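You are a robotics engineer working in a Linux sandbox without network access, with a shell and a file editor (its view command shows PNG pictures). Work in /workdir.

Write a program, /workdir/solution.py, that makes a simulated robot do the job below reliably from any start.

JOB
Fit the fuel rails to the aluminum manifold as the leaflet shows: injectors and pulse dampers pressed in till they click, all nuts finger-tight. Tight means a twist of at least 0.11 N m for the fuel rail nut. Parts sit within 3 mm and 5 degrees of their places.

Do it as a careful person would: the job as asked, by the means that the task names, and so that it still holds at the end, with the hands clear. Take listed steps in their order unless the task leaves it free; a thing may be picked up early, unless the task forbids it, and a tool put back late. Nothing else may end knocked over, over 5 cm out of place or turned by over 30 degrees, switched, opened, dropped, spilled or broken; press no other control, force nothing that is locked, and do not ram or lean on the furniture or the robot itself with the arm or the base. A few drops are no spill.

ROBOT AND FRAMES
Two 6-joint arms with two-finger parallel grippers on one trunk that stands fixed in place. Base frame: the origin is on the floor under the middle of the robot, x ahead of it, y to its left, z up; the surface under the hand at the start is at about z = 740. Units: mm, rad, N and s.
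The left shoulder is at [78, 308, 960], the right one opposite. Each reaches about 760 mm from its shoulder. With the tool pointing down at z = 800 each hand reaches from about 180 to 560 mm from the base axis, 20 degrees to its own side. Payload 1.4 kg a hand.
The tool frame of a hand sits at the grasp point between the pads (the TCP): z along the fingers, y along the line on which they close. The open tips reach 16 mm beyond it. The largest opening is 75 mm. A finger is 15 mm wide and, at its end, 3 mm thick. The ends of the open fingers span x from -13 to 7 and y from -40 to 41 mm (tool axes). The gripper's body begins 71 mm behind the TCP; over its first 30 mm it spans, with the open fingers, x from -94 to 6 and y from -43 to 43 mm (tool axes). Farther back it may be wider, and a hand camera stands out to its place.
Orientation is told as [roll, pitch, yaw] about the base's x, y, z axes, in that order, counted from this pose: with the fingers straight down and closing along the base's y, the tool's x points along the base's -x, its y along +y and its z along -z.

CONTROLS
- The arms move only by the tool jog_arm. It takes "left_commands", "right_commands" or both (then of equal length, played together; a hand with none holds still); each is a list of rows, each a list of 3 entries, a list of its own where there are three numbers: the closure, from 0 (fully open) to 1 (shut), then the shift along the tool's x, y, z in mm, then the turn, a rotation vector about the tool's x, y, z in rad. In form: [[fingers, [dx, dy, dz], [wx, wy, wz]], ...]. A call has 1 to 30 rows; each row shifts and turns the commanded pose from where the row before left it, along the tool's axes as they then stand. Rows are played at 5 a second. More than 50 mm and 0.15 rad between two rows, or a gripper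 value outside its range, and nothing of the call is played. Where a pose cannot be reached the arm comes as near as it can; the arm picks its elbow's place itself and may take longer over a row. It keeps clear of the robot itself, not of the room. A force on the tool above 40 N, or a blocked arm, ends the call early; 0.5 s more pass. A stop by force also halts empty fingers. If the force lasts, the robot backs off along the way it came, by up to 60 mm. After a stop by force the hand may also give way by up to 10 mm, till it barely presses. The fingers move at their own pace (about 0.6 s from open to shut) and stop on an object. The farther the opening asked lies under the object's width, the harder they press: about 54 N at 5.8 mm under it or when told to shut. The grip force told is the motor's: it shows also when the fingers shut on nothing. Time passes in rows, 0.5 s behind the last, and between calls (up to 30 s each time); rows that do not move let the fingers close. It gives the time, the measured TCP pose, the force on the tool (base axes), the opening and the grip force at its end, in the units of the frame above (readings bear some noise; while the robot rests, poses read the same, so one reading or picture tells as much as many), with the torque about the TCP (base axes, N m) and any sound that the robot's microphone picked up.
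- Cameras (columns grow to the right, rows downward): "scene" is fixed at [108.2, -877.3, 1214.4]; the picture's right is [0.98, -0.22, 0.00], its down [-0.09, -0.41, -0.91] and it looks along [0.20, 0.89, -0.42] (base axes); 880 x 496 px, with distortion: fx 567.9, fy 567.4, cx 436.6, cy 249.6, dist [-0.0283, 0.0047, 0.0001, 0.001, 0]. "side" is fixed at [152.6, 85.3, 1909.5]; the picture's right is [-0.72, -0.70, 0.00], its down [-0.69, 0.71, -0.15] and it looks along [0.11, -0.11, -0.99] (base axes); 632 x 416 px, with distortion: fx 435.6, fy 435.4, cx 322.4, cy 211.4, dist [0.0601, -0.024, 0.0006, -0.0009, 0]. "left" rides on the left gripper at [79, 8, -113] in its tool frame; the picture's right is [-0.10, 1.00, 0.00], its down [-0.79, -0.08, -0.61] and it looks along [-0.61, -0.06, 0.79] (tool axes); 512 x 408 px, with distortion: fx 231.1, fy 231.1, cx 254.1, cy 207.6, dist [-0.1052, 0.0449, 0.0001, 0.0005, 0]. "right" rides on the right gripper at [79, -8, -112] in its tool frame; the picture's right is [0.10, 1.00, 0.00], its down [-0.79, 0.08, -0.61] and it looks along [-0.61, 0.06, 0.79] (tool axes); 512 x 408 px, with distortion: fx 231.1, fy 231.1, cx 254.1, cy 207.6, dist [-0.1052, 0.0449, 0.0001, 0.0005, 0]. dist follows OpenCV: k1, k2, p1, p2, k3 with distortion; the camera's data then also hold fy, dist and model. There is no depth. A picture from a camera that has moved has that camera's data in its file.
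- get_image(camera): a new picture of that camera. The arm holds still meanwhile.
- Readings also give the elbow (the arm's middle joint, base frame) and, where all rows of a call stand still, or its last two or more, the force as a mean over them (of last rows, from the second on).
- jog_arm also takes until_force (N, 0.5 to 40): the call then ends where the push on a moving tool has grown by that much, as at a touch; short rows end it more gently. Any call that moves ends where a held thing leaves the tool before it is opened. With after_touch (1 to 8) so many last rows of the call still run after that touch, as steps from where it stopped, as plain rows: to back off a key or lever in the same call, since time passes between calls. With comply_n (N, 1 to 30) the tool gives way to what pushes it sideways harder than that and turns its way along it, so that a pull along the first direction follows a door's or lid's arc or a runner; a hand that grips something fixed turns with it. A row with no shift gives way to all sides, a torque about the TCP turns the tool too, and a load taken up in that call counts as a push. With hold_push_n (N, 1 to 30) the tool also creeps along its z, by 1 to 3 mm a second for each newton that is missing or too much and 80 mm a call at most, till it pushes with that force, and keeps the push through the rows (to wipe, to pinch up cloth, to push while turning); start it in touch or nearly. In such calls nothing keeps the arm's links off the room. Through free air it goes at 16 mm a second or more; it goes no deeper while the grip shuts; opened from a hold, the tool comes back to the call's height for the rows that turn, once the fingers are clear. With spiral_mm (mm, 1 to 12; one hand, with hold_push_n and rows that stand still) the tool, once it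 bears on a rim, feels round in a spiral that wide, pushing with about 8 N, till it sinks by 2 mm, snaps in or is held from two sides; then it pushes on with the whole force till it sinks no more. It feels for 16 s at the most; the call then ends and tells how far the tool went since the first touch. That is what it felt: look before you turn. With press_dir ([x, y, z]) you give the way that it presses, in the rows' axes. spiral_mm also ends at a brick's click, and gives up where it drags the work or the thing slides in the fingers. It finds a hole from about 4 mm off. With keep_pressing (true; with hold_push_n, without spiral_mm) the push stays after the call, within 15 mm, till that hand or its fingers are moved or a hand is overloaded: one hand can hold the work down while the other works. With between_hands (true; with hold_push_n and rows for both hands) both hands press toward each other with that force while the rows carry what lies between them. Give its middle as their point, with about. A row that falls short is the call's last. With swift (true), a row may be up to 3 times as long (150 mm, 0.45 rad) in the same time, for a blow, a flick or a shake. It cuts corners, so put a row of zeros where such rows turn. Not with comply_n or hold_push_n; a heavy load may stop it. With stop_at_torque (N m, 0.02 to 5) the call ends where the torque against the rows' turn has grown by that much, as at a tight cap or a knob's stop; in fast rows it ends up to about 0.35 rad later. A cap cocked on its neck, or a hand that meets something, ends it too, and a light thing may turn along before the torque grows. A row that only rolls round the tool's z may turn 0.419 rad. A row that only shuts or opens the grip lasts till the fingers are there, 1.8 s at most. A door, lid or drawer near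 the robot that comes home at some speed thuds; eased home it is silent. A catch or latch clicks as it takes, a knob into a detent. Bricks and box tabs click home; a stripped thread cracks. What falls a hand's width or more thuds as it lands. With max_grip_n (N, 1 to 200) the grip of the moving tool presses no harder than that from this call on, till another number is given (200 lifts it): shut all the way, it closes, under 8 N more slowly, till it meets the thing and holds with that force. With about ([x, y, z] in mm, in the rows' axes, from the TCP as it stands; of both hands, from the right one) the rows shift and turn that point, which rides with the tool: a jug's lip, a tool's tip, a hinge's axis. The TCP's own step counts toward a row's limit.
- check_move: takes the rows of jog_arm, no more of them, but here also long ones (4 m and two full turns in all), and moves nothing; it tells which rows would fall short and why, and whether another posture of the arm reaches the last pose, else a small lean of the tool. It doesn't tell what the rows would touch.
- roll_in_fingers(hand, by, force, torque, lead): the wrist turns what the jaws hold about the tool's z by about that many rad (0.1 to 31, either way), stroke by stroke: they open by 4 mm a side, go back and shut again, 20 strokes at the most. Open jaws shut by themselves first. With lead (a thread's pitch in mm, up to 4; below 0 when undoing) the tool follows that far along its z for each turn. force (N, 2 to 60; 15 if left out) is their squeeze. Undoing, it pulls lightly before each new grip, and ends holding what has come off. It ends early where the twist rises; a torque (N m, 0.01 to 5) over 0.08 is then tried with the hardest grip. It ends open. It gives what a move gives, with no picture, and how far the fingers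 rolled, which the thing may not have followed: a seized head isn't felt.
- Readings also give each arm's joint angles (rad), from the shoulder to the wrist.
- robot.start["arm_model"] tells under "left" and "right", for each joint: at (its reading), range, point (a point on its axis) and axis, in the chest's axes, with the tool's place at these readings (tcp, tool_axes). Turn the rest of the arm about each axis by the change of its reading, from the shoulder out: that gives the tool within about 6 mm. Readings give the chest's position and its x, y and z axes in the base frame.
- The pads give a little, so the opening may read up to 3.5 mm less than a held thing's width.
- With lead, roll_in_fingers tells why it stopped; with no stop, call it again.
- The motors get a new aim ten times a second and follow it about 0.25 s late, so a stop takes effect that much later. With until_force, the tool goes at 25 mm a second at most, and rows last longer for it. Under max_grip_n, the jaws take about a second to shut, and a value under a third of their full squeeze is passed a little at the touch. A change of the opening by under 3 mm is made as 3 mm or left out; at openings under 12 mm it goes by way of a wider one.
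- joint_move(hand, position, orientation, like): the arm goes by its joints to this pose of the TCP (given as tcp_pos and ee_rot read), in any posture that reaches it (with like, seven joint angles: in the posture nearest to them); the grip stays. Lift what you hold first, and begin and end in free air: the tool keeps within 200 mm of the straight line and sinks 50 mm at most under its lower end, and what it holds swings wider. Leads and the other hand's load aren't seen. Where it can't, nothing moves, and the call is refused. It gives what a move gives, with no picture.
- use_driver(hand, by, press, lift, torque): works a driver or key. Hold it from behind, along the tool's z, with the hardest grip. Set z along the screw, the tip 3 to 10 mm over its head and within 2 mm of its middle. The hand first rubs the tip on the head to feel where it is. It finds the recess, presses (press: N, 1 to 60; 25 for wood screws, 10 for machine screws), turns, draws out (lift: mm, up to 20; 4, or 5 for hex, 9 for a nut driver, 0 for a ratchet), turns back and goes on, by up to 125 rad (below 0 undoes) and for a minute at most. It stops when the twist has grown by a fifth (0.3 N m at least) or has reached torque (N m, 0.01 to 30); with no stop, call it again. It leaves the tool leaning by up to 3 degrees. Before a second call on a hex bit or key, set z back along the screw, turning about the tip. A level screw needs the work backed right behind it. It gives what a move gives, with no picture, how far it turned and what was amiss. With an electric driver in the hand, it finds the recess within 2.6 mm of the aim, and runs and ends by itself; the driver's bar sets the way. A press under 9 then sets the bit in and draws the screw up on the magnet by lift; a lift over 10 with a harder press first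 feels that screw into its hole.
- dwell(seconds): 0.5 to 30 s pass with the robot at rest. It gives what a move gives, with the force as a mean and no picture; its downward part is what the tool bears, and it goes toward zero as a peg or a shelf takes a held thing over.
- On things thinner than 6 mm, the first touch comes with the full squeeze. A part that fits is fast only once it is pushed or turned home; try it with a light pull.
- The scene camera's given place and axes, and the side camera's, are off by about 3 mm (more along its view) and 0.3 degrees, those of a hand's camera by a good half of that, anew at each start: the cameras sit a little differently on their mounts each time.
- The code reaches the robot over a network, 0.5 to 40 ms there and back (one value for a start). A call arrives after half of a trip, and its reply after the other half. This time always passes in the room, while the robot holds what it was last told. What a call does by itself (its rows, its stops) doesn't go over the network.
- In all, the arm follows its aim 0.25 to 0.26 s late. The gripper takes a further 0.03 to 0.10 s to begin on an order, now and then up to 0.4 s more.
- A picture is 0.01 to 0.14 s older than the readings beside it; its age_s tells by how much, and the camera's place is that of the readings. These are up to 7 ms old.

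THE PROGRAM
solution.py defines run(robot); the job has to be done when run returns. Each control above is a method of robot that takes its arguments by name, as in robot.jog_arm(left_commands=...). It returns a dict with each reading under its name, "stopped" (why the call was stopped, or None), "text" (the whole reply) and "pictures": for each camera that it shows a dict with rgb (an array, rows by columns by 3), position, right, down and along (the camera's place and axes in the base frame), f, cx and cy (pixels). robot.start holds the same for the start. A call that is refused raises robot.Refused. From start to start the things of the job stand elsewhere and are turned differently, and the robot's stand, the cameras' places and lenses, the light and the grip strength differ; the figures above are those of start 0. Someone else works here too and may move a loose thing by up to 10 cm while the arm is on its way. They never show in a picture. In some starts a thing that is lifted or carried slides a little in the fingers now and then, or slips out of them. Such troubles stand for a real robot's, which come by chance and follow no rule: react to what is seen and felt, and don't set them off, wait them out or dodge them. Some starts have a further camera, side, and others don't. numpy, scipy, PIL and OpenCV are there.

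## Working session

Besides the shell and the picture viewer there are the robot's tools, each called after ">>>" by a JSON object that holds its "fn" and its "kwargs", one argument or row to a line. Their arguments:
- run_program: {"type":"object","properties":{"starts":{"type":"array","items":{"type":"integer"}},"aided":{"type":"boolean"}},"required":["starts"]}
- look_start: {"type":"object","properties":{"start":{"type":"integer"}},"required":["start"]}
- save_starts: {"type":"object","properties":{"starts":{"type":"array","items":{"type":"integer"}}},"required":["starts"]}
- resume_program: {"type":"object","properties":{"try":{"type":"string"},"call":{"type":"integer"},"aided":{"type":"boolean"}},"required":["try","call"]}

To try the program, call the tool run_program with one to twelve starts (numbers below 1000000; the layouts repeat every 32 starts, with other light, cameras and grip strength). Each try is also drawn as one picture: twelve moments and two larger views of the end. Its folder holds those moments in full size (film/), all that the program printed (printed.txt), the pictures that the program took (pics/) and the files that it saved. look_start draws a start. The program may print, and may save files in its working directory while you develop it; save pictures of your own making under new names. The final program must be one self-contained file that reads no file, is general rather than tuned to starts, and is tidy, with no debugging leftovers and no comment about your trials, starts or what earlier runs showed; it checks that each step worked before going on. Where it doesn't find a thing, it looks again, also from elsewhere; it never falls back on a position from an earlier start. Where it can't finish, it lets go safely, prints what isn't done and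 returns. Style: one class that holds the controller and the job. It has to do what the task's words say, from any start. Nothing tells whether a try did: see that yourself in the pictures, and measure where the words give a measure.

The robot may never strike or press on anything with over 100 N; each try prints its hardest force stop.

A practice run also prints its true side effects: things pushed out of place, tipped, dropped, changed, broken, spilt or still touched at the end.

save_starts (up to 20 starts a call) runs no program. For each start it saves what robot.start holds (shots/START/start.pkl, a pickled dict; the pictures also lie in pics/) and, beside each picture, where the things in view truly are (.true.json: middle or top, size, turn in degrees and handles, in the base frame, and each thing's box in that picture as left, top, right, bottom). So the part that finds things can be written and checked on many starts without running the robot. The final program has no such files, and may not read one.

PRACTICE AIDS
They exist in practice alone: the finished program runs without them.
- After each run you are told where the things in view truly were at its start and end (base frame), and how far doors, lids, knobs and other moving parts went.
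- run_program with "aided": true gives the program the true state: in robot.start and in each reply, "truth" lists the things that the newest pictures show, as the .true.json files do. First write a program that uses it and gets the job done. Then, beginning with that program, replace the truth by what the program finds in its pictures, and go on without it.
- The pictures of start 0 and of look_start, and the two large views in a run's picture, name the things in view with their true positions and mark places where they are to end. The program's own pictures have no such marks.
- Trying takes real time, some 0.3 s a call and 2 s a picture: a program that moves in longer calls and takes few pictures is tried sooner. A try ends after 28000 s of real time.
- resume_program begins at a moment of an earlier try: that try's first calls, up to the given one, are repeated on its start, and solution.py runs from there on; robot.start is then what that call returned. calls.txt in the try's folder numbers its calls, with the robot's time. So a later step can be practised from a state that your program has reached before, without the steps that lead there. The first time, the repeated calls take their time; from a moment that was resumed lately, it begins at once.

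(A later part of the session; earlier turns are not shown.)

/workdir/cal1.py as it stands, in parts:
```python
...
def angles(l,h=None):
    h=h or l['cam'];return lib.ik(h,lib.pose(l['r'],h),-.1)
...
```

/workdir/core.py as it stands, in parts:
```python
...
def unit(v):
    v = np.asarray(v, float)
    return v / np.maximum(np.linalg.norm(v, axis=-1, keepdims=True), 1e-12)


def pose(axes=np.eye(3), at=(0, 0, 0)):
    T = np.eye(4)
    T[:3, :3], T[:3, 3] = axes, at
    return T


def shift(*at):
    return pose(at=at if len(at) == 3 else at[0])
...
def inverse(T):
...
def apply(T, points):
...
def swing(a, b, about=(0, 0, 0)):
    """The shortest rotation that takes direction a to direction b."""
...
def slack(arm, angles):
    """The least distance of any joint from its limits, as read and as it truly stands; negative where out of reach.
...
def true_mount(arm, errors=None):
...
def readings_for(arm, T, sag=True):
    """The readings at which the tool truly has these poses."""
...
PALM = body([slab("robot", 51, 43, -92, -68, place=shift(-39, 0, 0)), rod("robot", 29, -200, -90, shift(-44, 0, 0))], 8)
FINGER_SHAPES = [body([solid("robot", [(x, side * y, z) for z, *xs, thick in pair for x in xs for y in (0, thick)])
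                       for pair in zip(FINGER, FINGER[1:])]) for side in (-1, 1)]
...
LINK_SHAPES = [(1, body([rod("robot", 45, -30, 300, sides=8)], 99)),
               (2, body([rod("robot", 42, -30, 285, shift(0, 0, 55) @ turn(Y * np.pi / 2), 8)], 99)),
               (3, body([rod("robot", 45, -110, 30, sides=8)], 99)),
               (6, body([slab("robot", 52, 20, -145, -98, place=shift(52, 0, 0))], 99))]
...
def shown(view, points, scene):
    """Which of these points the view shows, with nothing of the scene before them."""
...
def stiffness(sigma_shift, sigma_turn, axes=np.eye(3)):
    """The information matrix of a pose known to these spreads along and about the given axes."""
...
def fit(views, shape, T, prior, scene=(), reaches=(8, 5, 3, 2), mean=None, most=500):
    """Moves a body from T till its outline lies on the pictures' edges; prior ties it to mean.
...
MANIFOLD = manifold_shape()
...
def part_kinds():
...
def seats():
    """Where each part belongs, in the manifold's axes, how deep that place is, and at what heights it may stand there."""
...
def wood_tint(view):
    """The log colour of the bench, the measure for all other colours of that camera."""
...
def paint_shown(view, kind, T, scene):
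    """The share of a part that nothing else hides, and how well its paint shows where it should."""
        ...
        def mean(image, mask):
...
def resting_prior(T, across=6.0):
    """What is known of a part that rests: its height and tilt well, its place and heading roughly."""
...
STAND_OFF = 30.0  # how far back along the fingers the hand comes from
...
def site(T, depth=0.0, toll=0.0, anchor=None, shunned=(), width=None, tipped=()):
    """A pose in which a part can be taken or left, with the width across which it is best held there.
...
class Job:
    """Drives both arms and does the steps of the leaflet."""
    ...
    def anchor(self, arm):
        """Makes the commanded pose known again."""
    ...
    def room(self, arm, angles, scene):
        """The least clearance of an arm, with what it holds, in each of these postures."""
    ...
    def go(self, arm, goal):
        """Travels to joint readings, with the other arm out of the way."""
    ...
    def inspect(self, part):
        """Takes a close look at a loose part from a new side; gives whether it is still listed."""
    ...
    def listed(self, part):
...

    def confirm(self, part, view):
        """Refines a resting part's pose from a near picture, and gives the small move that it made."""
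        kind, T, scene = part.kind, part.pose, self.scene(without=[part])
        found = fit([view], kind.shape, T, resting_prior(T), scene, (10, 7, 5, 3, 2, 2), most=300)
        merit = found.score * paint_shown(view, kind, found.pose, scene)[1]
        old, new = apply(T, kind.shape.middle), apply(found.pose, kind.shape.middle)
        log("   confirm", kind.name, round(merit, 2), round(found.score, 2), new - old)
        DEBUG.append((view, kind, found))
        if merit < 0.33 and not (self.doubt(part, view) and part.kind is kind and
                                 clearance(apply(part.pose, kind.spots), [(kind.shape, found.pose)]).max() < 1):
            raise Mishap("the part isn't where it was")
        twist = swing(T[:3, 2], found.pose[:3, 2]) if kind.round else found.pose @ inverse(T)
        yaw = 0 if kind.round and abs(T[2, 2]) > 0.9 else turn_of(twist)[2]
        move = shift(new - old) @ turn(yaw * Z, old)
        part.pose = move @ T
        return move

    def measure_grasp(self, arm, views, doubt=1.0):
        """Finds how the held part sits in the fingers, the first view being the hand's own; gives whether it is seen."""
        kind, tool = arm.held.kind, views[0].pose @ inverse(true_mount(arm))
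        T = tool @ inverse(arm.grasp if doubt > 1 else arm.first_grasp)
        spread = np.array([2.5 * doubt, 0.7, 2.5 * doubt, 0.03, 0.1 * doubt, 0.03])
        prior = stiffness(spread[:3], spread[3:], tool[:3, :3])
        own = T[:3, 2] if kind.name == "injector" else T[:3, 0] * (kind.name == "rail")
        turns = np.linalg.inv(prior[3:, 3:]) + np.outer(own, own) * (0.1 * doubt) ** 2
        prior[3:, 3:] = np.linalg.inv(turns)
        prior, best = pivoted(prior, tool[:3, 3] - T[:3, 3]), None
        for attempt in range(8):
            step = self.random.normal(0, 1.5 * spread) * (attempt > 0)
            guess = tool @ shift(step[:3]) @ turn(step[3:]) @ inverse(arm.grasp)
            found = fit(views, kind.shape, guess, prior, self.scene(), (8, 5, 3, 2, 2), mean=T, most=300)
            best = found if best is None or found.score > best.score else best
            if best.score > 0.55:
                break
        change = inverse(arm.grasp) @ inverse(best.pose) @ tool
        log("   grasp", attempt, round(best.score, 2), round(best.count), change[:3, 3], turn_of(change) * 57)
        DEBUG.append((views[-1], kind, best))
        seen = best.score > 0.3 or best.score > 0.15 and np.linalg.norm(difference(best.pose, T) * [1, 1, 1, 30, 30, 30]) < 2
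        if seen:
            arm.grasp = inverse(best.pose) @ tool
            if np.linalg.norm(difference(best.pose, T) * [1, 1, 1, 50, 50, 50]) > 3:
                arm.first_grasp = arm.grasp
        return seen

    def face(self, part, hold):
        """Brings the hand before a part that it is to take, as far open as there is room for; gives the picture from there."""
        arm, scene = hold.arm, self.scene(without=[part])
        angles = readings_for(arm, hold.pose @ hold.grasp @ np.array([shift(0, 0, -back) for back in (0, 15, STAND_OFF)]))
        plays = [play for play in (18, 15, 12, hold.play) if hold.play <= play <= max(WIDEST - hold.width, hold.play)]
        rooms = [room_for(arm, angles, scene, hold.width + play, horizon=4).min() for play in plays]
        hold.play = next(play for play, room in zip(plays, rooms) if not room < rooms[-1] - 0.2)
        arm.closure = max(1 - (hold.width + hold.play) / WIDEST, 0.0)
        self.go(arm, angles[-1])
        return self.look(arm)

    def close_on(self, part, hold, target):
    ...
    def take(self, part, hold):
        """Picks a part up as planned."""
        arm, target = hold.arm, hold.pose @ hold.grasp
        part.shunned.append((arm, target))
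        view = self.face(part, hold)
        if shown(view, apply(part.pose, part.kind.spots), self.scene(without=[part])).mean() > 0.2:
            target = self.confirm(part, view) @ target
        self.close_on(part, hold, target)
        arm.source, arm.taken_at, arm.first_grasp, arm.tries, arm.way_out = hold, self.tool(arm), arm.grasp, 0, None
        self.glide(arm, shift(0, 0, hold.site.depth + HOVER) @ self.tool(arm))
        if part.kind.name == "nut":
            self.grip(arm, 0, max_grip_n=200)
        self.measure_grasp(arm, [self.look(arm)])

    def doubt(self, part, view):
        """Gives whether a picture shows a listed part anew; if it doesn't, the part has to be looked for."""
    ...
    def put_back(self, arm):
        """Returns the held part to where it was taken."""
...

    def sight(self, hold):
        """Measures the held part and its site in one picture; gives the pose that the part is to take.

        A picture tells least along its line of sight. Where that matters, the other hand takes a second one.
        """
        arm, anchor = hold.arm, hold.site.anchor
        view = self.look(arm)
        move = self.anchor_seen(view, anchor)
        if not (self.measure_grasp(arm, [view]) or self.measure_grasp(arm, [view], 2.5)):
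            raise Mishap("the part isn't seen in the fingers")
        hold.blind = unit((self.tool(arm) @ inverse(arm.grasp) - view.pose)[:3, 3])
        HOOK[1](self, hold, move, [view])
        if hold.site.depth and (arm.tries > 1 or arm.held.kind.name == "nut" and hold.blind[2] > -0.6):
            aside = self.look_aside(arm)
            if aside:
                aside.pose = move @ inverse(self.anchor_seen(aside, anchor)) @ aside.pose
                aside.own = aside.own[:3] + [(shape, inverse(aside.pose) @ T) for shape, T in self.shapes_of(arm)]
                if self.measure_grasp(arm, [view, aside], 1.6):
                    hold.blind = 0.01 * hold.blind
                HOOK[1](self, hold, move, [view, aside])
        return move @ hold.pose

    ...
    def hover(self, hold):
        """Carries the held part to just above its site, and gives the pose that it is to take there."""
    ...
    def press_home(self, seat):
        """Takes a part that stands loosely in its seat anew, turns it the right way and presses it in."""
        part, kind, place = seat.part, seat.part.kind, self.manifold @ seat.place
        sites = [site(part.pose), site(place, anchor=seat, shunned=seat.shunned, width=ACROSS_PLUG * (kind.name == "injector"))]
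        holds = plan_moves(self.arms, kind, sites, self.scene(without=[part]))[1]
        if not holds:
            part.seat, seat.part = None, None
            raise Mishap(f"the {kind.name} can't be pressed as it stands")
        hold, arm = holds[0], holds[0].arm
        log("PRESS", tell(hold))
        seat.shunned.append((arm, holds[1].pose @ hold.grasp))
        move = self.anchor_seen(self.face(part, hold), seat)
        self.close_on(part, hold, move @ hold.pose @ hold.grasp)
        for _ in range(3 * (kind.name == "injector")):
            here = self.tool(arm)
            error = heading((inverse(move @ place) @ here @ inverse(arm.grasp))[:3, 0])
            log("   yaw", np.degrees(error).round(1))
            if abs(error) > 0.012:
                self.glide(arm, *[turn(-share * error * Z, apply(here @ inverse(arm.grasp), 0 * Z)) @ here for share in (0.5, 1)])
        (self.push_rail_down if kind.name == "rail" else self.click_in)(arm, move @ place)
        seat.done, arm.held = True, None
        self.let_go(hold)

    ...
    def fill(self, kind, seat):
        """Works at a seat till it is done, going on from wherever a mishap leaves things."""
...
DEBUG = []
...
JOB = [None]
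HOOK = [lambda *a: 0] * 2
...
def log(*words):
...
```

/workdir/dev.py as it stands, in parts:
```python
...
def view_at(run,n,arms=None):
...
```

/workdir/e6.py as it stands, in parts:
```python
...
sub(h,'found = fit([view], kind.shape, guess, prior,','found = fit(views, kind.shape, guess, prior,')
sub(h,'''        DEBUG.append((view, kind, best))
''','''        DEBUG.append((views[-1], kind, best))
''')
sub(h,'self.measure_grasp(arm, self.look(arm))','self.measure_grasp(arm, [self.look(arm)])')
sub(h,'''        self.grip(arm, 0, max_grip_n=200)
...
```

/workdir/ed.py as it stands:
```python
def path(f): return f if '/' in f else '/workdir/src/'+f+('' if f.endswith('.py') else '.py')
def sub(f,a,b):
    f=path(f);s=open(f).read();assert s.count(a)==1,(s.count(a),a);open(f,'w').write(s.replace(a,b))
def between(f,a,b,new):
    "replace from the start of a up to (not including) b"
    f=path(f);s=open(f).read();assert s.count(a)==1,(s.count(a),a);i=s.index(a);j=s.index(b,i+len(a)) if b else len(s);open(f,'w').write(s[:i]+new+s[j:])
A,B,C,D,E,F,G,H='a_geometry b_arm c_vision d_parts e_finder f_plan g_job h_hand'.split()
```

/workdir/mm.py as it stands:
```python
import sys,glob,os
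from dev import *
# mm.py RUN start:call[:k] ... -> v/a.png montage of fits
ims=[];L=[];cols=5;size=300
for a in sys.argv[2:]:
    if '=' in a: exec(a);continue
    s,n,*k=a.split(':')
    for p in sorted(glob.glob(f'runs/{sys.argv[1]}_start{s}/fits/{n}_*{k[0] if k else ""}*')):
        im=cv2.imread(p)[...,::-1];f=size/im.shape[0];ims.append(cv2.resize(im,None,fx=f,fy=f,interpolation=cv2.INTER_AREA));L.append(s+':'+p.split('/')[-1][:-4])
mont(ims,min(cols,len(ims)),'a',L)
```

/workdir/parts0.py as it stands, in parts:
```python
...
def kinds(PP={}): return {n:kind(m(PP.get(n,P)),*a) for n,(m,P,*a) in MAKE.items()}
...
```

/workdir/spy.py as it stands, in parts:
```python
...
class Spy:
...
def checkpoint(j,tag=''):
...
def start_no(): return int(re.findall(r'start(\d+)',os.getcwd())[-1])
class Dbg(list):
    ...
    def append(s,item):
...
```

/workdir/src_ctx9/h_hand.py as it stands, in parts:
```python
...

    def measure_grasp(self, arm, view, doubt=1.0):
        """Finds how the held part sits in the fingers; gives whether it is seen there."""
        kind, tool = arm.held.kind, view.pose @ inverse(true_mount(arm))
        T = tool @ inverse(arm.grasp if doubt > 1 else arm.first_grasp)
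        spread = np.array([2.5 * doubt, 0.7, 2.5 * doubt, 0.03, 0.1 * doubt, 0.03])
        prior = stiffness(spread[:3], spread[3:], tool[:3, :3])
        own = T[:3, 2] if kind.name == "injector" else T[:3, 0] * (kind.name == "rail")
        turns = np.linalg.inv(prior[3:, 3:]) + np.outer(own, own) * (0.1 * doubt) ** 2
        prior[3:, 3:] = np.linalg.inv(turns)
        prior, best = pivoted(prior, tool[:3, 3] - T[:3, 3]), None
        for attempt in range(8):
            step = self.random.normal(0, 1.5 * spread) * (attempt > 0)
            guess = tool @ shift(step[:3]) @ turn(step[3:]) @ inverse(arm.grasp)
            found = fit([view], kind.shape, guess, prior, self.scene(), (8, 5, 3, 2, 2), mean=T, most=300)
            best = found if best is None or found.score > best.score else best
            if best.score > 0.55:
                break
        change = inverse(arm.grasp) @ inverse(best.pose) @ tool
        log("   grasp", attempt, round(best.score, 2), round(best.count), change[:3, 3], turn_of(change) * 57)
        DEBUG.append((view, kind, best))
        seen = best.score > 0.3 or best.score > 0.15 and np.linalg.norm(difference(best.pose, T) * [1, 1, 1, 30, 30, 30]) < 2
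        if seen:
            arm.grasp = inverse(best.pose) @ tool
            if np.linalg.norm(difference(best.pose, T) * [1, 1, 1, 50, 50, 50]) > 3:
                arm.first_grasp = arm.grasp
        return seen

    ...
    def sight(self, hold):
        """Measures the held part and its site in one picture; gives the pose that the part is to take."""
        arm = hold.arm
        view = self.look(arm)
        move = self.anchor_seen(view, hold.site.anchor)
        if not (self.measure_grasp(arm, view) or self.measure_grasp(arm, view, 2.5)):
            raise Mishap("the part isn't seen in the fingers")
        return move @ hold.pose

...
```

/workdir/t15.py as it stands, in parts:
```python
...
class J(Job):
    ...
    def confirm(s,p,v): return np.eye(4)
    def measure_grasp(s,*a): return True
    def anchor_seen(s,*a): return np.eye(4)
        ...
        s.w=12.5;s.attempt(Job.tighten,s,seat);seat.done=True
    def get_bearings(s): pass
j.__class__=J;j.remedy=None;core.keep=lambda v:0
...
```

```bash
cd /workdir && for f in runs/036_start*/out.txt; do grep -H "TRUE" $f | sed 's/runs.036_start//;s/.out.txt//' | awk '{printf "%s\n",$0}' ; done | grep -B1 "TRUE 2" | grep -v "^--" | tr -s ' ' | cut -c1-90 | paste - - | cut -c1-190; python3 mm.py 036 22:151:nut 8:141:nut 8:142:nut 29:124:nut 29:125:nut 14:101:nut 14:102:nut 14:153:nut 14:154:nut 9:162:nut 9:163:nut 22:149:nut 8:139:nut 29:122:nut 14:98:nut 14:149:nut 9:158:nut cols=6 size=260
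```

```text
0: 293 #136 TRUE 1 [1.49 0.28 0.07] tilt 2 est [-0.25 0.68] blind -0.26	0: 301 #139 TRUE 2 [-0.33 -0.01 0.28] tilt 2 est [0.18 0.94] blind -0.0
11: 204 #96 TRUE 1 [ 1.71 0.26 -1.75] tilt 1 est [ 0.83 -0.45] blind -0.27	11: 215 #99 TRUE 2 [-0.31 0.98 -0.36] tilt 1 est [-6.48 0.11] blind -0.0
11: 256 #121 TRUE 1 [1.7 0.49 0.09] tilt 1 est [-0.9 0.14] blind -0.26	11: 267 #124 TRUE 2 [-0.45 0.83 -0.67] tilt 0 est [-1.31 0.45] blind -0.0
14: 203 #98 TRUE 1 [ 2.85 -0.13 0.45] tilt 3 est [0.99 0.01] blind -0.07	14: 218 #102 TRUE 2 [ 3.48 -0.22 2.1 ] tilt 3 est [3.87 0.14] blind -0.0
14: 293 #149 TRUE 1 [ 0.67 -0.74 -0.67] tilt 1 est [-0.14 -0.48] blind -0.28	14: 309 #154 TRUE 2 [-1.41 -2.56 -0.24] tilt 1 est [ 0.68 -0.49] blind -0.0
14: 349 #177 TRUE 1 [ 1.44 -0.53 -0.25] tilt 1 est [-0.75 0.41] blind -0.3	14: 358 #180 TRUE 2 [ 0.28 -1.53 0.65] tilt 1 est [-4.38 0.7 ] blind -0.0
14: 417 #214 TRUE 1 [-2.3 -0.92 0.68] tilt 6 est [ 1.66 -0.35] blind -0.38	14: 426 #217 TRUE 2 [-0.12 -0.82 1.24] tilt 6 est [ 0.5 -0.67] blind -0.0
16: 225 #108 TRUE 1 [ 1.34 0. -0.25] tilt 0 est [-0.43 0.47] blind -0.26	16: 236 #111 TRUE 2 [-1.17 -0.71 -0.8 ] tilt 1 est [-0.05 0.74] blind -0.0
16: 274 #135 TRUE 1 [ 1.14 0.81 -0.24] tilt 1 est [-3.82 0.58] blind -0.26	16: 284 #138 TRUE 2 [-0.58 0.49 0.01] tilt 1 est [-4.27 0.61] blind -0.0
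16: 370 #183 TRUE 1 [0.98 0.46 0.25] tilt 1 est [0.61 0.28] blind -0.45	16: 383 #186 TRUE 2 [ 0.06 -1.01 0.98] tilt 1 est [2.06 0.12] blind -0.0
16: 433 #212 TRUE 1 [ 5.88 0.07 -3.06] tilt 99 est [-0.09 0.64] blind -0.48	16: 449 #217 TRUE 2 [ 3.53 0.79 -3.66] tilt 99 est [-2.62 0.72] blind -0.0
16: 505 #252 TRUE 1 [ 5.3 -0.41 -3.33] tilt 102 est [2.01 0.7 ] blind -0.52	16: 521 #257 TRUE 2 [1.47 1.35 1.7 ] tilt 102 est [5.66 0.66] blind -0.01
16: 584 #295 TRUE 1 [-0.21 0.01 0.38] tilt 96 est [-0.47 0.47] blind -0.44	16: 600 #300 TRUE 2 [-0.6 1.85 -0.42] tilt 96 est [-3.11 0.75] blind -0.0
22: 312 #149 TRUE 1 [-4.17 0.14 1.19] tilt 1 est [1.39 0.07] blind -0.2	22: 320 #152 TRUE 2 [-3.52 -0.11 0.85] tilt 1 est [1.34 0.12] blind -0.0
22: 382 #188 TRUE 1 [-4.71 0.71 0.61] tilt 0 est [-0.91 -0.17] blind -0.19	22: 396 #191 TRUE 2 [-2.14 1.46 -0.74] tilt 0 est [-2.61 -0.01] blind -0.0
27: 227 #102 TRUE 1 [-1. 0.38 0.46] tilt 1 est [-0.26 0.09] blind -0.28	27: 237 #105 TRUE 2 [0.18 0.25 0.3 ] tilt 0 est [-0.63 0.1 ] blind -0.0
27: 280 #129 TRUE 1 [-2.1 0.75 0.51] tilt 0 est [0.01 0.21] blind -0.27	27: 291 #132 TRUE 2 [-0.08 -0.24 0.09] tilt 0 est [-0.66 0.34] blind -0.0
27: 442 #220 TRUE 1 [ 0.46 -0.02 0.21] tilt 174 est [1.3 0.6] blind 0.1	27: 454 #223 TRUE 2 [-0.99 -1.76 2.03] tilt 174 est [3.5 0.01] blind 0.0
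29: 205 #98 TRUE 1 [ 1.47 -0.21 -0.89] tilt 0 est [-0.02 0.13] blind -0.29	29: 216 #101 TRUE 2 [-0.64 0.72 -0.43] tilt 0 est [0.69 0.24] blind -0.0
29: 253 #122 TRUE 1 [ 4.9 0.83 -0.2 ] tilt 2 est [-1.86 0.67] blind -0.16	29: 263 #125 TRUE 2 [ 2.81 0.63 -0.17] tilt 2 est [-0.35 0.43] blind -0.0
29: 330 #160 TRUE 1 [ 4.46 0.35 -0.07] tilt 2 est [-0.08 0.59] blind -0.16	29: 341 #163 TRUE 2 [ 1.92 1.44 -1.19] tilt 2 est [3.98 0.18] blind -0.0
4: 385 #188 TRUE 1 [-1.11 -0.29 0.9 ] tilt 0 est [-0.48 -0.09] blind -0.26	4: 400 #192 TRUE 2 [-0.82 0.92 -0.29] tilt 1 est [-0.66 0.02] blind -0.0
5: 352 #191 TRUE 1 [ 2.05 -0.87 0.21] tilt 1 est [ 1.03 -0.41] blind -0.29	5: 369 #196 TRUE 2 [-0.42 -1.44 -1.16] tilt 1 est [ 1.84 -0.62] blind -0.0
8: 234 #113 TRUE 1 [ 1.23 0.19 -0.73] tilt 1 est [0.49 0. ] blind -0.07	8: 245 #116 TRUE 2 [-0.93 1.37 -1.8 ] tilt 1 est [ 0.87 -0.22] blind -0.0
8: 282 #139 TRUE 1 [-7.28 0.1 2.43] tilt 1 est [0.56 0.17] blind -0.25	8: 294 #142 TRUE 2 [-7.3 -1.35 4.3 ] tilt 0 est [1.34 0.16] blind -0.0
8: 357 #178 TRUE 1 [-7.19 0.23 1.62] tilt 1 est [-0.65 0.1 ] blind -0.22	8: 369 #181 TRUE 2 [-4.37 1.49 1.05] tilt 1 est [-0.53 0.06] blind -0.0
8: 429 #216 TRUE 1 [-6.74 0.07 1.8 ] tilt 0 est [-0.46 0.38] blind -0.23	8: 441 #219 TRUE 2 [-5.25 1.38 1.25] tilt 0 est [2.2 0.22] blind -0.0
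8: 534 #274 TRUE 1 [-3.2 0. 0.52] tilt 1 est [ 0.99 -0.31] blind -0.27	8: 544 #277 TRUE 2 [-2. -0.48 -0.01] tilt 1 est [-0.07 -0.4 ] blind -0.0
9: 309 #158 TRUE 1 [-1.71 -0.54 0.62] tilt 0 est [0.14 0.02] blind -0.28	9: 326 #163 TRUE 2 [-1.5 -2.22 0.24] tilt 1 est [-0.96 -0.01] blind -0.0
```

View /workdir/v/a.png

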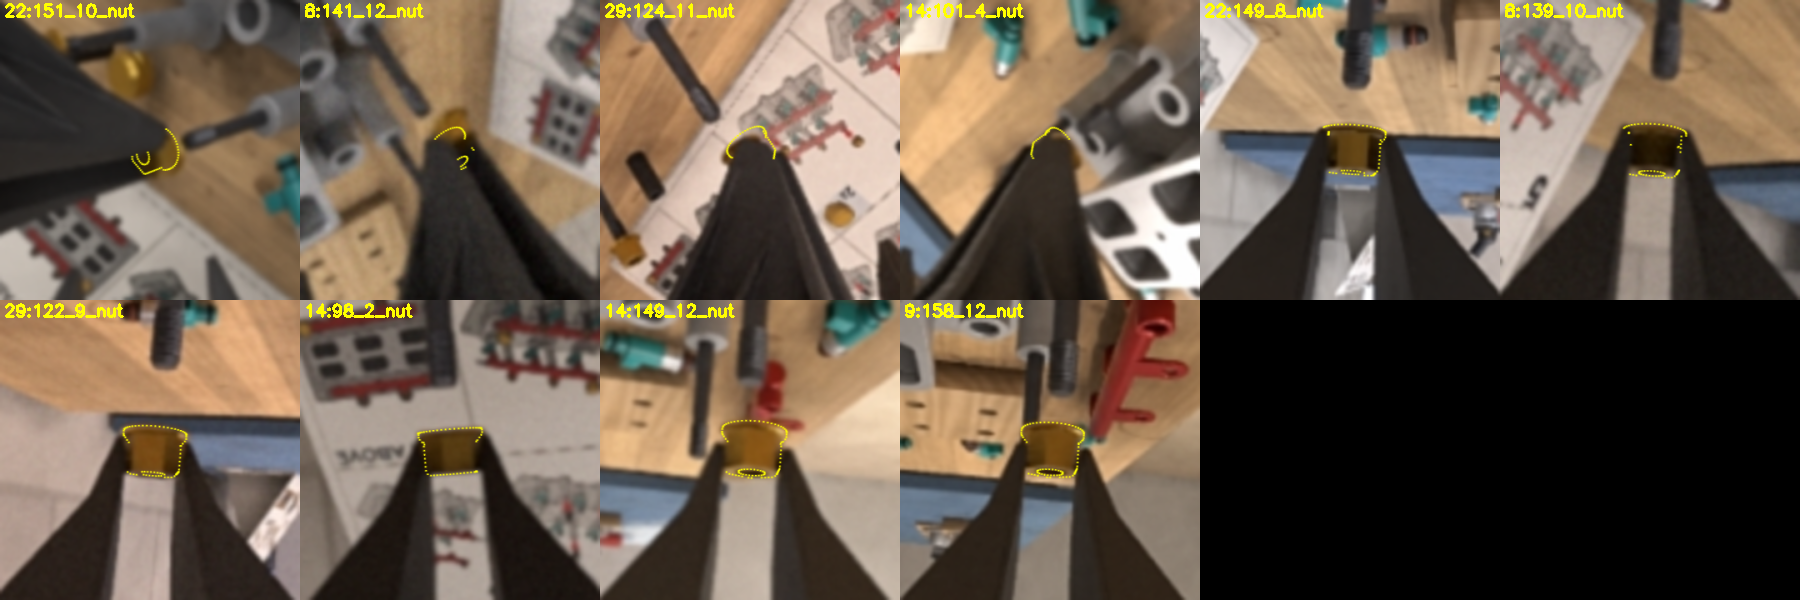

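```bash
cd /workdir && for f in runs/036_start*/out.txt; do awk -v s=${f:14:2} '/PLAN nut/{p=$0;sub(/.*\] [lr]@/,"",p);sub(/\|.*/,"",p);n=0} /confirm nut/{c=$0;sub(/.*confirm nut/,"",c)} / shut /{h=$0;sub(/.*\[/,"[",h)} /TRUE 1/{if(n++==0){t=$0;sub(/.*TRUE 1/,"",t);sub(/tilt.*blind/,"",t);print s,p,"conf",c,"miss",h,"TRUE",t}}' $f; done | tr -s ' ' | grep -v " l0 \| l12 "
```

```text
0/ [ 319 -245] t0 l45 w14.2 conf 0.7 0.7 [-3.4 -0.8 0.11] miss [-2.74 -0.53 0.79] TRUE [-0.21 0.33 -0.2 ] -0.3
0/ [ 278 -392] t0 l45 w14.2 conf 0.44 0.47 [3.23 0.65 0.19] miss [ 0.3 0.52 -0.2 ] TRUE [1.49 0.28 0.07] -0.26
11 [ 442 -464] t0 l45 w14.2 conf 0.69 0.72 [-0.91 0.95 0.22] miss [ 0.57 1.3 -0.71] TRUE [ 1.71 0.26 -1.75] -0.27
11 [ 438 -374] t0 l45 w14.2 conf 0.62 0.63 [-0.27 0.39 0.31] miss [ 0.33 -0.37 -0.27] TRUE [1.7 0.49 0.09] -0.26
14 [ 484 -169] t0 l57 w15.7 conf miss [-0.01 0.06 0.9 ] TRUE [ 2.85 -0.13 0.45] -0.07
14 [550 -99] t0 l45 w14.2 conf 0.55 0.56 [ 0.52 -0.64 -0.03] miss [ 1.13 0.4 -1. ] TRUE [ 2.8 -0.57 -0.21] -0.27
14 [ 616 -312] t0 l45 w14.2 conf 0.52 0.53 [-0.93 0.5 -0.06] miss [ 0.15 -0.49 0.27] TRUE [ 0.67 -0.74 -0.67] -0.28
14 [ 698 -208] t0 l45 w14.2 conf 0.59 0.6 [-3.51 1.03 -0.54] miss [-0.5 -0.84 -1.06] TRUE [ 1.44 -0.53 -0.25] -0.3
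16 [ 436 -277] t0 l45 w14.2 conf 0.62 0.64 [ 0.37 -3.35 0.1 ] miss [0.02 0.22 1.31] TRUE [ 1.34 0. -0.25] -0.26
16 [ 364 -401] t0 l45 w14.2 conf 0.53 0.55 [ 0.61 -1.43 -0.3 ] miss [-0.22 -1.72 -1.36] TRUE [ 1.14 0.81 -0.24] -0.26
16 [375 75] t0 l45 w14.2 conf 0.69 0.7 [-1.42 0.37 -0.25] miss [ 2.05 0.07 -0.79] TRUE [ 0.5 -0.01 0.31] -0.26
16 [ 606 -320] t0 l33 w14.2 conf 0.5 0.5 [ 0.01 -1.23 -0.25] miss [-0.04 -1.33 -0.47] TRUE [0.98 0.46 0.25] -0.45
16 [ 423 -493] t0 l33 w14.2 conf 0.46 0.52 [-1.27 -0.56 0.05] miss [-0.71 0.22 -1.24] TRUE [ 5.88 0.07 -3.06] -0.48
16 [ 422 -479] t82 l16 w14.6 conf 0.66 0.66 [-2.09 -2.16 -0.01] miss [-2.23 -0.4 -1.57] TRUE [-0.09 -0.21 0.5 ] 0.07
22 [ 335 -175] t0 l33 w14.2 conf 0.56 0.56 [-0.42 1.23 -0.17] miss [-0.11 -1.57 -0.47] TRUE [ 0.52 -0.09 -0.92] -0.44
22 [ 594 -135] t0 l50 w16.1 conf 0.72 0.74 [ 0.11 -0.08 -0. ] miss [ 1.64 -1.21 0.45] TRUE [-4.17 0.14 1.19] -0.2
27 [ 383 -269] t0 l45 w14.2 conf 0.65 0.66 [-0.3 0.64 0.11] miss [-0.11 0.16 -0.49] TRUE [-1. 0.38 0.46] -0.28
27 [ 592 -396] t0 l45 w14.2 conf 0.68 0.69 [-0.59 -1.74 -0.49] miss [ 0.67 -0.98 1.9 ] TRUE [-2.1 0.75 0.51] -0.27
27 [ 542 -271] t82 l4 w16.2 conf 0.39 0.49 [1.11 0.63 0.01] miss [-0.15 -0.34 1.14] TRUE [-2.42 1.16 -0.13] -0.85
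27 [ 327 -530] t82 l16 w14.6 conf 0.57 0.58 [ 0.78 -2.51 0.02] miss [-0.48 0.57 0.52] TRUE [-1.39 1.24 2.29] -0.95
27 [ 330 -520] t82 l16 w14.6 conf 0.34 0.36 [ 3.01 -1.65 0.03] miss [-0.72 -0.8 -0.76] TRUE [ 0.46 -0.02 0.21] 0.1
29 [ 427 -226] t0 l45 w14.2 conf 0.59 0.6 [0.81 1.15 0.42] miss [ 0.24 -0.23 0.09] TRUE [ 1.47 -0.21 -0.89] -0.29
29 [ 351 -321] t0 l50 w16.2 conf 0.66 0.68 [-0.59 1.94 0.43] miss [-0.34 -0.2 -2.92] TRUE [ 4.9 0.83 -0.2 ] -0.16
31 [332 134] t0 l50 w16.2 conf 0.67 0.68 [-0.73 -1.1 0.47] miss [ 0.01 0.22 -1.37] TRUE [3.92 0.8 0. ] -0.2
31 [343 -10] t0 l45 w14.2 conf 0.68 0.69 [-1.86 4.88 0.08] miss [-0.52 -0.39 -0.51] TRUE [1.19 0.44 0.21] -0.28
31 [ 483 -163] t0 l45 w14.2 conf 0.72 0.73 [-2.79 -0.7 -0.14] miss [-0.9 0.64 -0.83] TRUE [-0.97 0.46 0.51] -0.29
31 [ 490 -195] t0 l45 w14.2 conf 0.71 0.72 [-1.81 0.18 -0.17] miss [-1.68 1.65 -1.57] TRUE [-1.24 0.26 0.95] -0.29
4/ [ 531 -160] t0 l57 w15.7 conf 0.59 0.64 [1.04 0.44 0.1 ] miss [ 0.79 -0.55 -1.05] TRUE [ 1.95 0.01 -0.03] -0.05
4/ [ 433 -225] t0 l45 w14.2 conf 0.67 0.68 [ 0.4 -3.4 0.11] miss [0.7 2.56 0.11] TRUE [3.15 2.93 0.01] -0.28
4/ [ 311 -356] t0 l45 w14.2 conf 0.64 0.66 [-0.21 -0.2 -0.18] miss [ 1.1 0.44 -0.54] TRUE [-1.11 -0.29 0.9 ] -0.26
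5/ [ 379 -176] t0 l45 w14.2 conf 0.74 0.75 [1.73 0.17 0.17] miss [-2.28 -3.43 -0.91] TRUE [ 0.74 0.72 -0.33] -0.31
5/ [ 454 -231] t0 l45 w14.2 conf 0.72 0.73 [1.07 1.46 0.21] miss [-0.4 1.45 -0.17] TRUE [-0.1 0.11 0.75] -0.29
5/ [ 568 -286] t0 l45 w14.2 conf 0.69 0.7 [-0.69 0.49 0.01] miss [-0.76 -0.3 -0.1 ] TRUE [ 2.05 -0.87 0.21] -0.29
8/ [ 449 -458] t0 l57 w15.7 conf 0.65 0.67 [-0.15 -0.15 -0.69] miss [-0.46 -0.11 -1.3 ] TRUE [ 1.23 0.19 -0.73] -0.07
8/ [ 600 -288] t0 l45 w14.2 conf 0.54 0.58 [-1.19 -0.87 -0.22] miss [1.41 1.23 1.42] TRUE [-7.28 0.1 2.43] -0.25
8/ [ 601 -284] t2 l44 w14.2 conf 0.48 0.52 [-2.39 2.69 -0.47] miss [ 2.16 1.56 -0.12] TRUE [-3.2 0. 0.52] -0.27
9/ [ 443 -189] t0 l57 w15.7 conf 0.34 0.41 [1.97 1.08 0.34] miss [ 2.29 -0.11 -0.49] TRUE [ 1.23 0.58 -0.06] -0.08
9/ [ 447 -152] t0 l57 w15.7 conf 0.58 0.59 [1.76 1.43 0.42] miss [-2.72 -2.79 -0.31] TRUE [0.3 0.05 0.27] -0.1
9/ [ 683 -159] t0 l45 w14.2 conf 0.74 0.75 [-3.21 -1.18 -0.31] miss [-0.39 -0.15 -1.16] TRUE [-1.71 -0.54 0.62] -0.28
```

```bash
cd /workdir && cat > t24.py <<'E'
from spy import *
import glob
K=part_kinds()['nut'];SH=[PALM,*FINGER_SHAPES]*2+[s for _,s in LINK_SHAPES]
def load(run,f):
    d=pickle.load(open(f,'rb'));V=[]
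    for n,P,own in d['views']:
        v=view_at(run,n);v.pose=P;v.own=list(zip(SH,own));v.wood=wood_tint(v);V.append(v)
    return d,V
def err(d,V,T):
    U=shift(*((d['bench'][:2,3]/50).round()*50),740)@inverse(d['manifold'])@inverse(d['move'])@T;c=apply(U,K.shape.middle)
    t=min((t for t in d['truth'] if 'nut' in t['name']),key=lambda t:np.linalg.norm(c-t['centre']))
    ah=unit((T-V[0].pose)[:3,3]*[1,1,0]);return np.array([ah,np.cross(Z,ah),Z])@(c-t['centre']),t['tilt']
def scan(aside,T,ray,scene,shape):
    axes=np.array([ray,unit(np.cross(Z,ray)),np.cross(ray,unit(np.cross(Z,ray)))]).T
    prior=stiffness([2,1.2,1.2],0.02,axes);out=[]
    for d in np.arange(-8,9,2.):
        f=fit([aside],shape,shift(d*ray)@T,prior,scene,(3,2,2),most=200);share,painted=paint_shown(aside,K,f.pose,scene)
        a=ray@(f.pose-T)[:3,3];out.append((f.score*np.sqrt(f.count)*painted*np.exp(-(a/12)**2),a,f.score,f.count,painted))
    return max(out)
R=[]
for run in sorted(os.path.basename(p) for p in glob.glob('runs/036_start*')):
    fs=sorted(glob.glob(f'runs/{run}/sight*.pkl'),key=lambda f:int(re.findall(r'sight(\d+)',f)[0]));last=None
    for f in fs:
        d,V=load(run,f)
        if len(V)==1: last=d;continue
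        tool=V[0].pose@inverse(d['mount']);T=tool@inverse(last['grasp']);e1,tilt=err(d,V,T)
        if tilt>20: continue
        e2,_=err(d,V,tool@inverse(d['grasp']));ray=unit((T-V[0].pose)[:3,3]);scene=[(MANIFOLD,d['move']@d['manifold'])]
        b=scan(V[1],T,ray,scene,K.shape);e3,_=err(d,V,shift(b[1]*ray)@T)
        print(run[9:],V[1].number,e1,e2,e3,np.array(b));R.append([e1,e2,e3])
R=np.array(R);print(np.median(R,0),np.median(abs(R-np.median(R,0)),0)*1.48,R.std(0))
E
python3 t24.py
```

```text
0 138 [0.51 0.07 0.07] [-0.33 -0.01  0.28] [-0.69  0.08  0.39] [ 1.87 -1.25  0.67 13.12  0.78]
11 98 [ 0.53  1.04 -1.75] [-0.31  0.98 -0.36] [-1.92  1.05 -1.06] [ 0.7  -2.55  0.3  18.27  0.57]
11 123 [ 0.33  0.82 -0.91] [-0.45  0.83 -0.67] [-0.27  0.82 -0.74] [ 1.27 -0.62  0.52 18.25  0.57]
14 101 [ 2.85 -0.13  2.45] [ 3.48 -0.22  2.1 ] [10.81 -0.16  1.89] [ 0.    7.97  0.02 24.83  0.  ]
14 152 [ 0.2  -2.69 -0.67] [-1.42 -2.56 -0.24] [-1.49 -2.68 -0.17] [ 2.61 -1.77  0.58 26.04  0.91]
14 179 [ 1.56 -1.52 -0.25] [ 0.29 -1.53  0.65] [-0.12 -1.51  0.28] [ 2.68 -1.76  0.8  14.34  0.9 ]
14 216 [-1.31 -0.81  1.68] [-0.12 -0.82  1.24] [-0.07 -0.81  1.16] [ 2.51  1.34  0.8  14.19  0.85]
16 110 [ 0.49 -0.53 -1.25] [-1.17 -0.71 -0.8 ] [-1.16 -0.52 -0.8 ] [ 2.03 -1.71  0.68 10.35  0.95]
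16 137 [ 0.21  0.45 -0.24] [-0.58  0.49  0.01] [-0.96  0.45  0.08] [ 2.43 -1.21  0.68 15.67  0.92]
16 185 [-0.26 -1.11  1.25] [ 0.06 -1.01  0.98] [ 0.03 -1.11  1.1 ] [ 1.8   0.33  0.42 23.15  0.89]
22 151 [-5.15 -0.06  1.19] [-3.52 -0.11  0.85] [-0.7  -0.1   0.26] [ 1.89  4.55  0.49 25.8   0.88]
22 190 [-4.91  1.69 -0.39] [-2.14  1.46 -0.74] [-0.87  1.67 -1.16] [ 2.16  4.11  0.52 27.56  0.9 ]
27 104 [-1.    0.38  0.46] [0.18 0.25 0.3 ] [-0.24  0.38  0.24] [ 2.32  0.79  0.57 23.38  0.84]
27 131 [-1.72 -0.17  0.51] [-0.08 -0.24  0.09] [ 0.07 -0.18  0.02] [ 2.25  1.85  0.58 21.42  0.86]
29 100 [ 1.02  0.68 -0.89] [-0.64  0.72 -0.43] [ 0.73  0.69 -0.8 ] [ 0.04 -0.3   0.17 14.53  0.06]
29 124 [ 3.97  0.46 -0.2 ] [ 2.81  0.63 -0.17] [-0.74  0.45  0.55] [ 0.25 -4.77  0.73 13.54  0.11]
29 162 [ 4.16  1.31 -1.07] [ 1.92  1.44 -1.19] [ 2.2   1.31 -0.76] [ 0.34 -1.99  0.26 14.66  0.36]
4 191 [-1.65  1.02 -0.1 ] [-0.82  0.92 -0.29] [-0.58  1.02 -0.39] [ 2.58  1.11  0.53 27.53  0.94]
5 194 [ 1.58 -1.75 -1.79] [-0.42 -1.44 -1.16] [-0.38 -1.74 -1.18] [ 2.6  -2.04  0.55 26.93  0.94]
8 115 [-1.38  1.28 -1.73] [-0.93  1.37 -1.8 ] [-0.98  1.28 -1.76] [ 0.95  0.4   0.44 17.12  0.53]
8 141 [-7.6  -1.28  4.43] [-7.3  -1.36  4.3 ] [ 0.73 -1.3   2.3 ] [ 1.    8.6   0.41 26.23  0.79]
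8 180 [-6.87  1.61  1.62] [-4.37  1.49  1.05] [-0.73  1.6   0.22] [ 1.67  6.29  0.46 28.54  0.89]
8 218 [-6.41  1.45  1.8 ] [-5.25  1.37  1.25] [-0.58  1.43  0.42] [ 1.75  6.    0.49 28.97  0.85]
8 276 [-4.04 -0.53  0.52] [-2.   -0.48 -0.01] [-0.89 -0.54 -0.37] [ 1.89  3.27  0.7  19.1   0.67]
9 161 [-2.95 -2.4   0.62] [-1.5  -2.21  0.24] [-1.07 -2.41  0.07] [ 2.51  1.96  0.55 27.    0.91]
[[-0.26  0.07 -0.1 ]
 [-0.58 -0.01  0.01]
 [-0.58  0.08  0.07]] [[2.16 1.4  1.2 ]
 [1.13 1.37 1.02]
 [0.59 1.39 0.71]] [[3.16 1.22 1.44]
 [2.27 1.17 1.21]
 [2.35 1.22 0.94]]
```

```bash
cd /workdir && cat > /tmp/e2.py <<'E'
from ed import *
between(H,'    def confirm(self, part, view):','        old, new = apply(T, kind.shape.middle)','''    def confirm(self, part, views):
        """Refines a resting part's pose from near pictures, and gives the small move that it made."""
        kind, T, scene, view = part.kind, part.pose, self.scene(without=[part]), views[-1]
        found = fit(views[:1], kind.shape, T, resting_prior(T), scene, (10, 7, 5, 3, 2, 2), most=300)
        if len(views) > 1:
            found = fit(views, kind.shape, found.pose, stiffness([6, 6, 3], [0.025, 0.025, 0.3]), scene, (5, 4, 3, 2, 2), T, 300)
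        merit = found.score * paint_shown(views[0], kind, found.pose, scene)[1]
''')
sub(H,'''self.doubt(part, view) and part.kind is kind''','''self.doubt(part, views[0]) and part.kind is kind''')
sub(H,'''        kind, T, scene, view = part.kind, part.pose, self.scene(without=[part]), views[-1]
''','''        kind, T, scene = part.kind, part.pose, self.scene(without=[part])
''')
sub(H,'''        log("   confirm", kind.name, round(merit, 2), round(found.score, 2), new - old)
        DEBUG.append((view, kind, found))''','''        log("   confirm", kind.name, round(merit, 2), np.array(found.scores), new - old)
        DEBUG.append((views[-1], kind, found))''')
between(H,'    def measure_grasp(self, arm, views, doubt=1.0):','        T = tool @ inverse(arm.grasp if','''    def measure_grasp(self, arm, view, doubt=1.0):
        """Finds how the held part sits in the fingers; gives whether it is seen."""
        kind, tool = arm.held.kind, view.pose @ inverse(true_mount(arm))
''')
sub(H,'found = fit(views, kind.shape, guess, prior, self.scene()','found = fit([view], kind.shape, guess, prior, self.scene()')
sub(H,'DEBUG.append((views[-1], kind, best))','DEBUG.append((view, kind, best))')
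sub(H,'''as far open as there is room for; gives the picture from there."""
        arm, scene = hold.arm, self.scene(without=[part])''','''as far open as there is room for.

        Gives the picture from there and, where that is taken from low down, one from higher up before it.
        """
        arm, scene = hold.arm, self.scene(without=[part])''')
sub(H,'''        self.go(arm, angles[-1])
        return self.look(arm)
''','''        tool, views = hold.pose @ hold.grasp @ shift(0, 0, -STAND_OFF), []
        higher = readings_for(arm, shift(0, 0, 60) @ tool)
        if (not part.seat and unit((tool @ arm.mount)[:3, 3] - apply(part.pose, part.kind.shape.middle))[2] < 0.55
                and slack(arm, higher) > 0 and self.room(arm, higher, scene) > 3):
            self.go(arm, higher)
            views.append(self.look(arm))
        self.go(arm, angles[-1])
        return views + [self.look(arm)]
''')
sub(H,'''        view = self.face(part, hold)
        if shown(view, apply(part.pose, part.kind.spots), self.scene(without=[part])).mean() > 0.2:
            target = self.confirm(part, view) @ target
''','''        views = [view for view in self.face(part, hold)
                 if shown(view, apply(part.pose, part.kind.spots), self.scene(without=[part])).mean() > 0.2]
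        if views:
            target = self.confirm(part, views) @ target
''')
sub(H,'self.measure_grasp(arm, [self.look(arm)])','self.measure_grasp(arm, self.look(arm))')
sub(H,'(self.measure_grasp(arm, [view]) or self.measure_grasp(arm, [view], 2.5))','(self.measure_grasp(arm, view) or self.measure_grasp(arm, view, 2.5))')
sub(H,'self.anchor_seen(self.face(part, hold), seat)','self.anchor_seen(self.face(part, hold)[-1], seat)')
between(H,'''                if self.measure_grasp(arm, [view, aside], 1.6):''','        return move @ hold.pose','''                if self.measure_depth(arm, view.pose @ inverse(true_mount(arm)), hold.blind, aside):
                    hold.blind = 0.01 * hold.blind
                HOOK[1](self, hold, move, [view, aside])
''')
sub(H,'''    def sight(self, hold):''','''    def measure_depth(self, arm, tool, way, view):
        """Finds from a side view how far along a line of sight the held part sits; gives whether it is seen."""
        kind, T, scene, fits = arm.held.kind, tool @ inverse(arm.grasp), self.scene(), []
        prior = stiffness([1.2, 1.2, 2], 0.02, swing(Z, way)[:3, :3])
        for depth in range(-8, 9, 2):
            found = fit([view], kind.shape, shift(depth * way) @ T, prior, scene, (3, 2, 2), most=200)
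            depth, painted = way @ (found.pose - T)[:3, 3], paint_shown(view, kind, found.pose, scene)[1]
            fits.append((found.score * np.sqrt(found.count) * painted * np.exp(-(depth / 12) ** 2), depth))
        merit, depth = max(fits)
        log("   depth", round(merit, 2), round(depth, 1))
        if merit > 0.5:
            arm.grasp = arm.first_grasp = inverse(shift((depth + 0.4) * way) @ T) @ tool
        return merit > 0.5

    def sight(self, hold):''')
E
PYTHONPATH=/workdir python3 /tmp/e2.py && cat > exp.py <<'E'
from spy import *
LIMIT=1100
def cls(t): return 0 if t<30 else 1 if t>150 else 2
class J(Job):
    def attempt(s,*a):
        try: r=Job.attempt(s,*a)
        except Exception: traceback.print_exc();r=False;s.bad=getattr(s,'bad',0)+3
        s.bad=getattr(s,'bad',0)+(not r)
        if s.bad>14: raise KeyboardInterrupt
        return r
    def off(s): return np.r_[(s.bench[:2,3]/50).round()*50-s.bench[:2,3],0]
    def near(s,p,r=22):
        T=[t for t in s.robot.truth or [] if ('nut' in t['name'] or 'damper' in t['name']) and np.linalg.norm((p+s.off()-t['centre'])[:2])<r]
        return min(T,key=lambda t:np.linalg.norm((p+s.off()-t['centre'])[:2]),default=None)
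    def look(s,arm):
        v=Job.look(s,arm);v.truth=s.robot.truth
        if s.boards: pickle.dump(dict(truth=v.truth,off=s.off(),manifold=s.manifold,boards=[T for _,T in s.boards],parts=[(p.kind.name,p.pose) for p in s.parts],held=arm.held and (arm.held.kind.name,arm.grasp)),open(f'views/../truth{v.number}.pkl','wb'))
        return v
    def identify(s,view,patch,paint,known=()):
        keep=s.robot.truth;s.robot.truth=view.truth;t=s.near(patch.spot) if paint=='brass' else None;s.robot.truth=keep
        if not t: return Job.identify(s,view,patch,paint,known)
        R={n:s.kinds[n].rests for n in ('nut','damper')};c=cls(t['tilt'])
        for n in R: s.kinds[n].rests=[R[n][c]]
        try: return Job.identify(s,view,patch,paint,[(k,T) for k,T in known if cls(np.degrees(np.arccos(np.clip(T[2,2],-1,1))))==c])
        finally:
            for n in R: s.kinds[n].rests=R[n]
    def tighten(s,seat): seat.done=True
    def install(s,hold):
        if hold.arm.held.kind.name=='nut': return Job.install(s,hold)
        s.hover(hold);hold.site.anchor.done=True;p=hold.arm.held;hold.arm.way_out=None;s.put_back(hold.arm);s.odd=[q for q in s.odd if q is not p];p.ok=1
    def let_go(s,hold):
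        Job.let_go(s,hold)
    def loose(s,kind=None):
        L=Job.loose(s,kind)
        return [p for p in L if not getattr(p,'ok',0)] if kind else L
    def assemble(s):
        s.get_bearings();checkpoint(s,'bearings');s.odd=[]
        B=[p for p in s.loose() if p.kind.paint=='brass'];B.sort(key=lambda p:p.pose[2,2])
        for k,p in enumerate(B):
            for _ in range(3 if p.pose[2,2]<.9 else 1):
                if s.listed(p): s.inspect(p);log('INSP',p.kind.name,p.pose[:3,3],round(p.pose[2,2],1),round(p.merit,2))
        for p in s.loose():
            if p.kind.paint=='brass':
                p.ok=p.pose[2,2]>.9
                if not p.ok: s.odd.append(p)
        checkpoint(s,'inspected');rnd=np.random.default_rng(start_no())
        for name in ('nut','damper'):
            for k in rnd.permutation(len(s.seats[name]))[:len(s.loose(s.kinds[name]))]: s.fill(s.kinds[name],s.seats[name][k])
def hook(s,hold,move,views):
    a=hold.arm;T=inverse(move)@views[0].pose@inverse(true_mount(a))@inverse(a.grasp)
    c=apply(T,a.held.kind.shape.middle);ah=unit(hold.blind*[1,1,0]);A=np.array([ah,np.cross(Z,ah),Z]);t=s.near(c)
    if t: log('   TRUE',len(views),A@(c+s.off()-t['centre']),'tilt',t['tilt'],'est',round(np.degrees(np.arccos(np.clip(T[2,2],-1,1)))),'blind',round(hold.blind[2],2))
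def run(robot):
    j=J(Spy(robot));core.JOB[0]=j;core.DEBUG=Dbg();core.HOOK[1]=hook
    try: j.run()
    except Exception: traceback.print_exc()
    log('END',round(time.time()-core.T0),'s real',round(time.process_time()),'s cpu')
E
cat stub.py; cmp stub.py solution.py; time python3 t15.py 3 2>&1 | tail -5 | cut -c1-200
```

```text
import sys,os,threading,time,re
os.environ['OMP_NUM_THREADS']='1';os.environ['OPENBLAS_NUM_THREADS']='1'
sys.path.insert(0,'/workdir')
def run(robot):
    sys.stdout=sys.stderr=open('out.txt','w')
    src=open('/workdir/exp.py').read();limit=int((re.findall(r'LIMIT=(\d+)',src) or [900])[0])
    t=threading.Timer(limit+120,lambda:os._exit(3));t.daemon=True;t.start()
    g={};exec(src,g);sys.modules['spy'].END[0]=time.time()+limit
    try: g['run'](robot)
    except KeyboardInterrupt: print('WATCHDOG')
    finally: t.cancel();sys.stdout.flush()
1298 #730    peck 1 -0.46 [-0.6 -0.   0. ] [ 3.77 -2.66 -6.13] [ 0.4 -0.4  0. ]
1298 #730    IN damper 1 [ 3.77 -2.66 -6.13]
1299 #731    down [ 2.88 -3.8  -4.04 -0.15  0.29 -0.25] [ 0.4 -0.4  0. ]
1300 #732    press 8.0 -40.5 [-17.28 -18.56 -36.22  -4.97   4.97  -0.07] [ 0.4 -0.4  0. ]
1304 #735 DONE damper
real	0m39.838s
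user	1m8.734s
sys	0m2.455s
```

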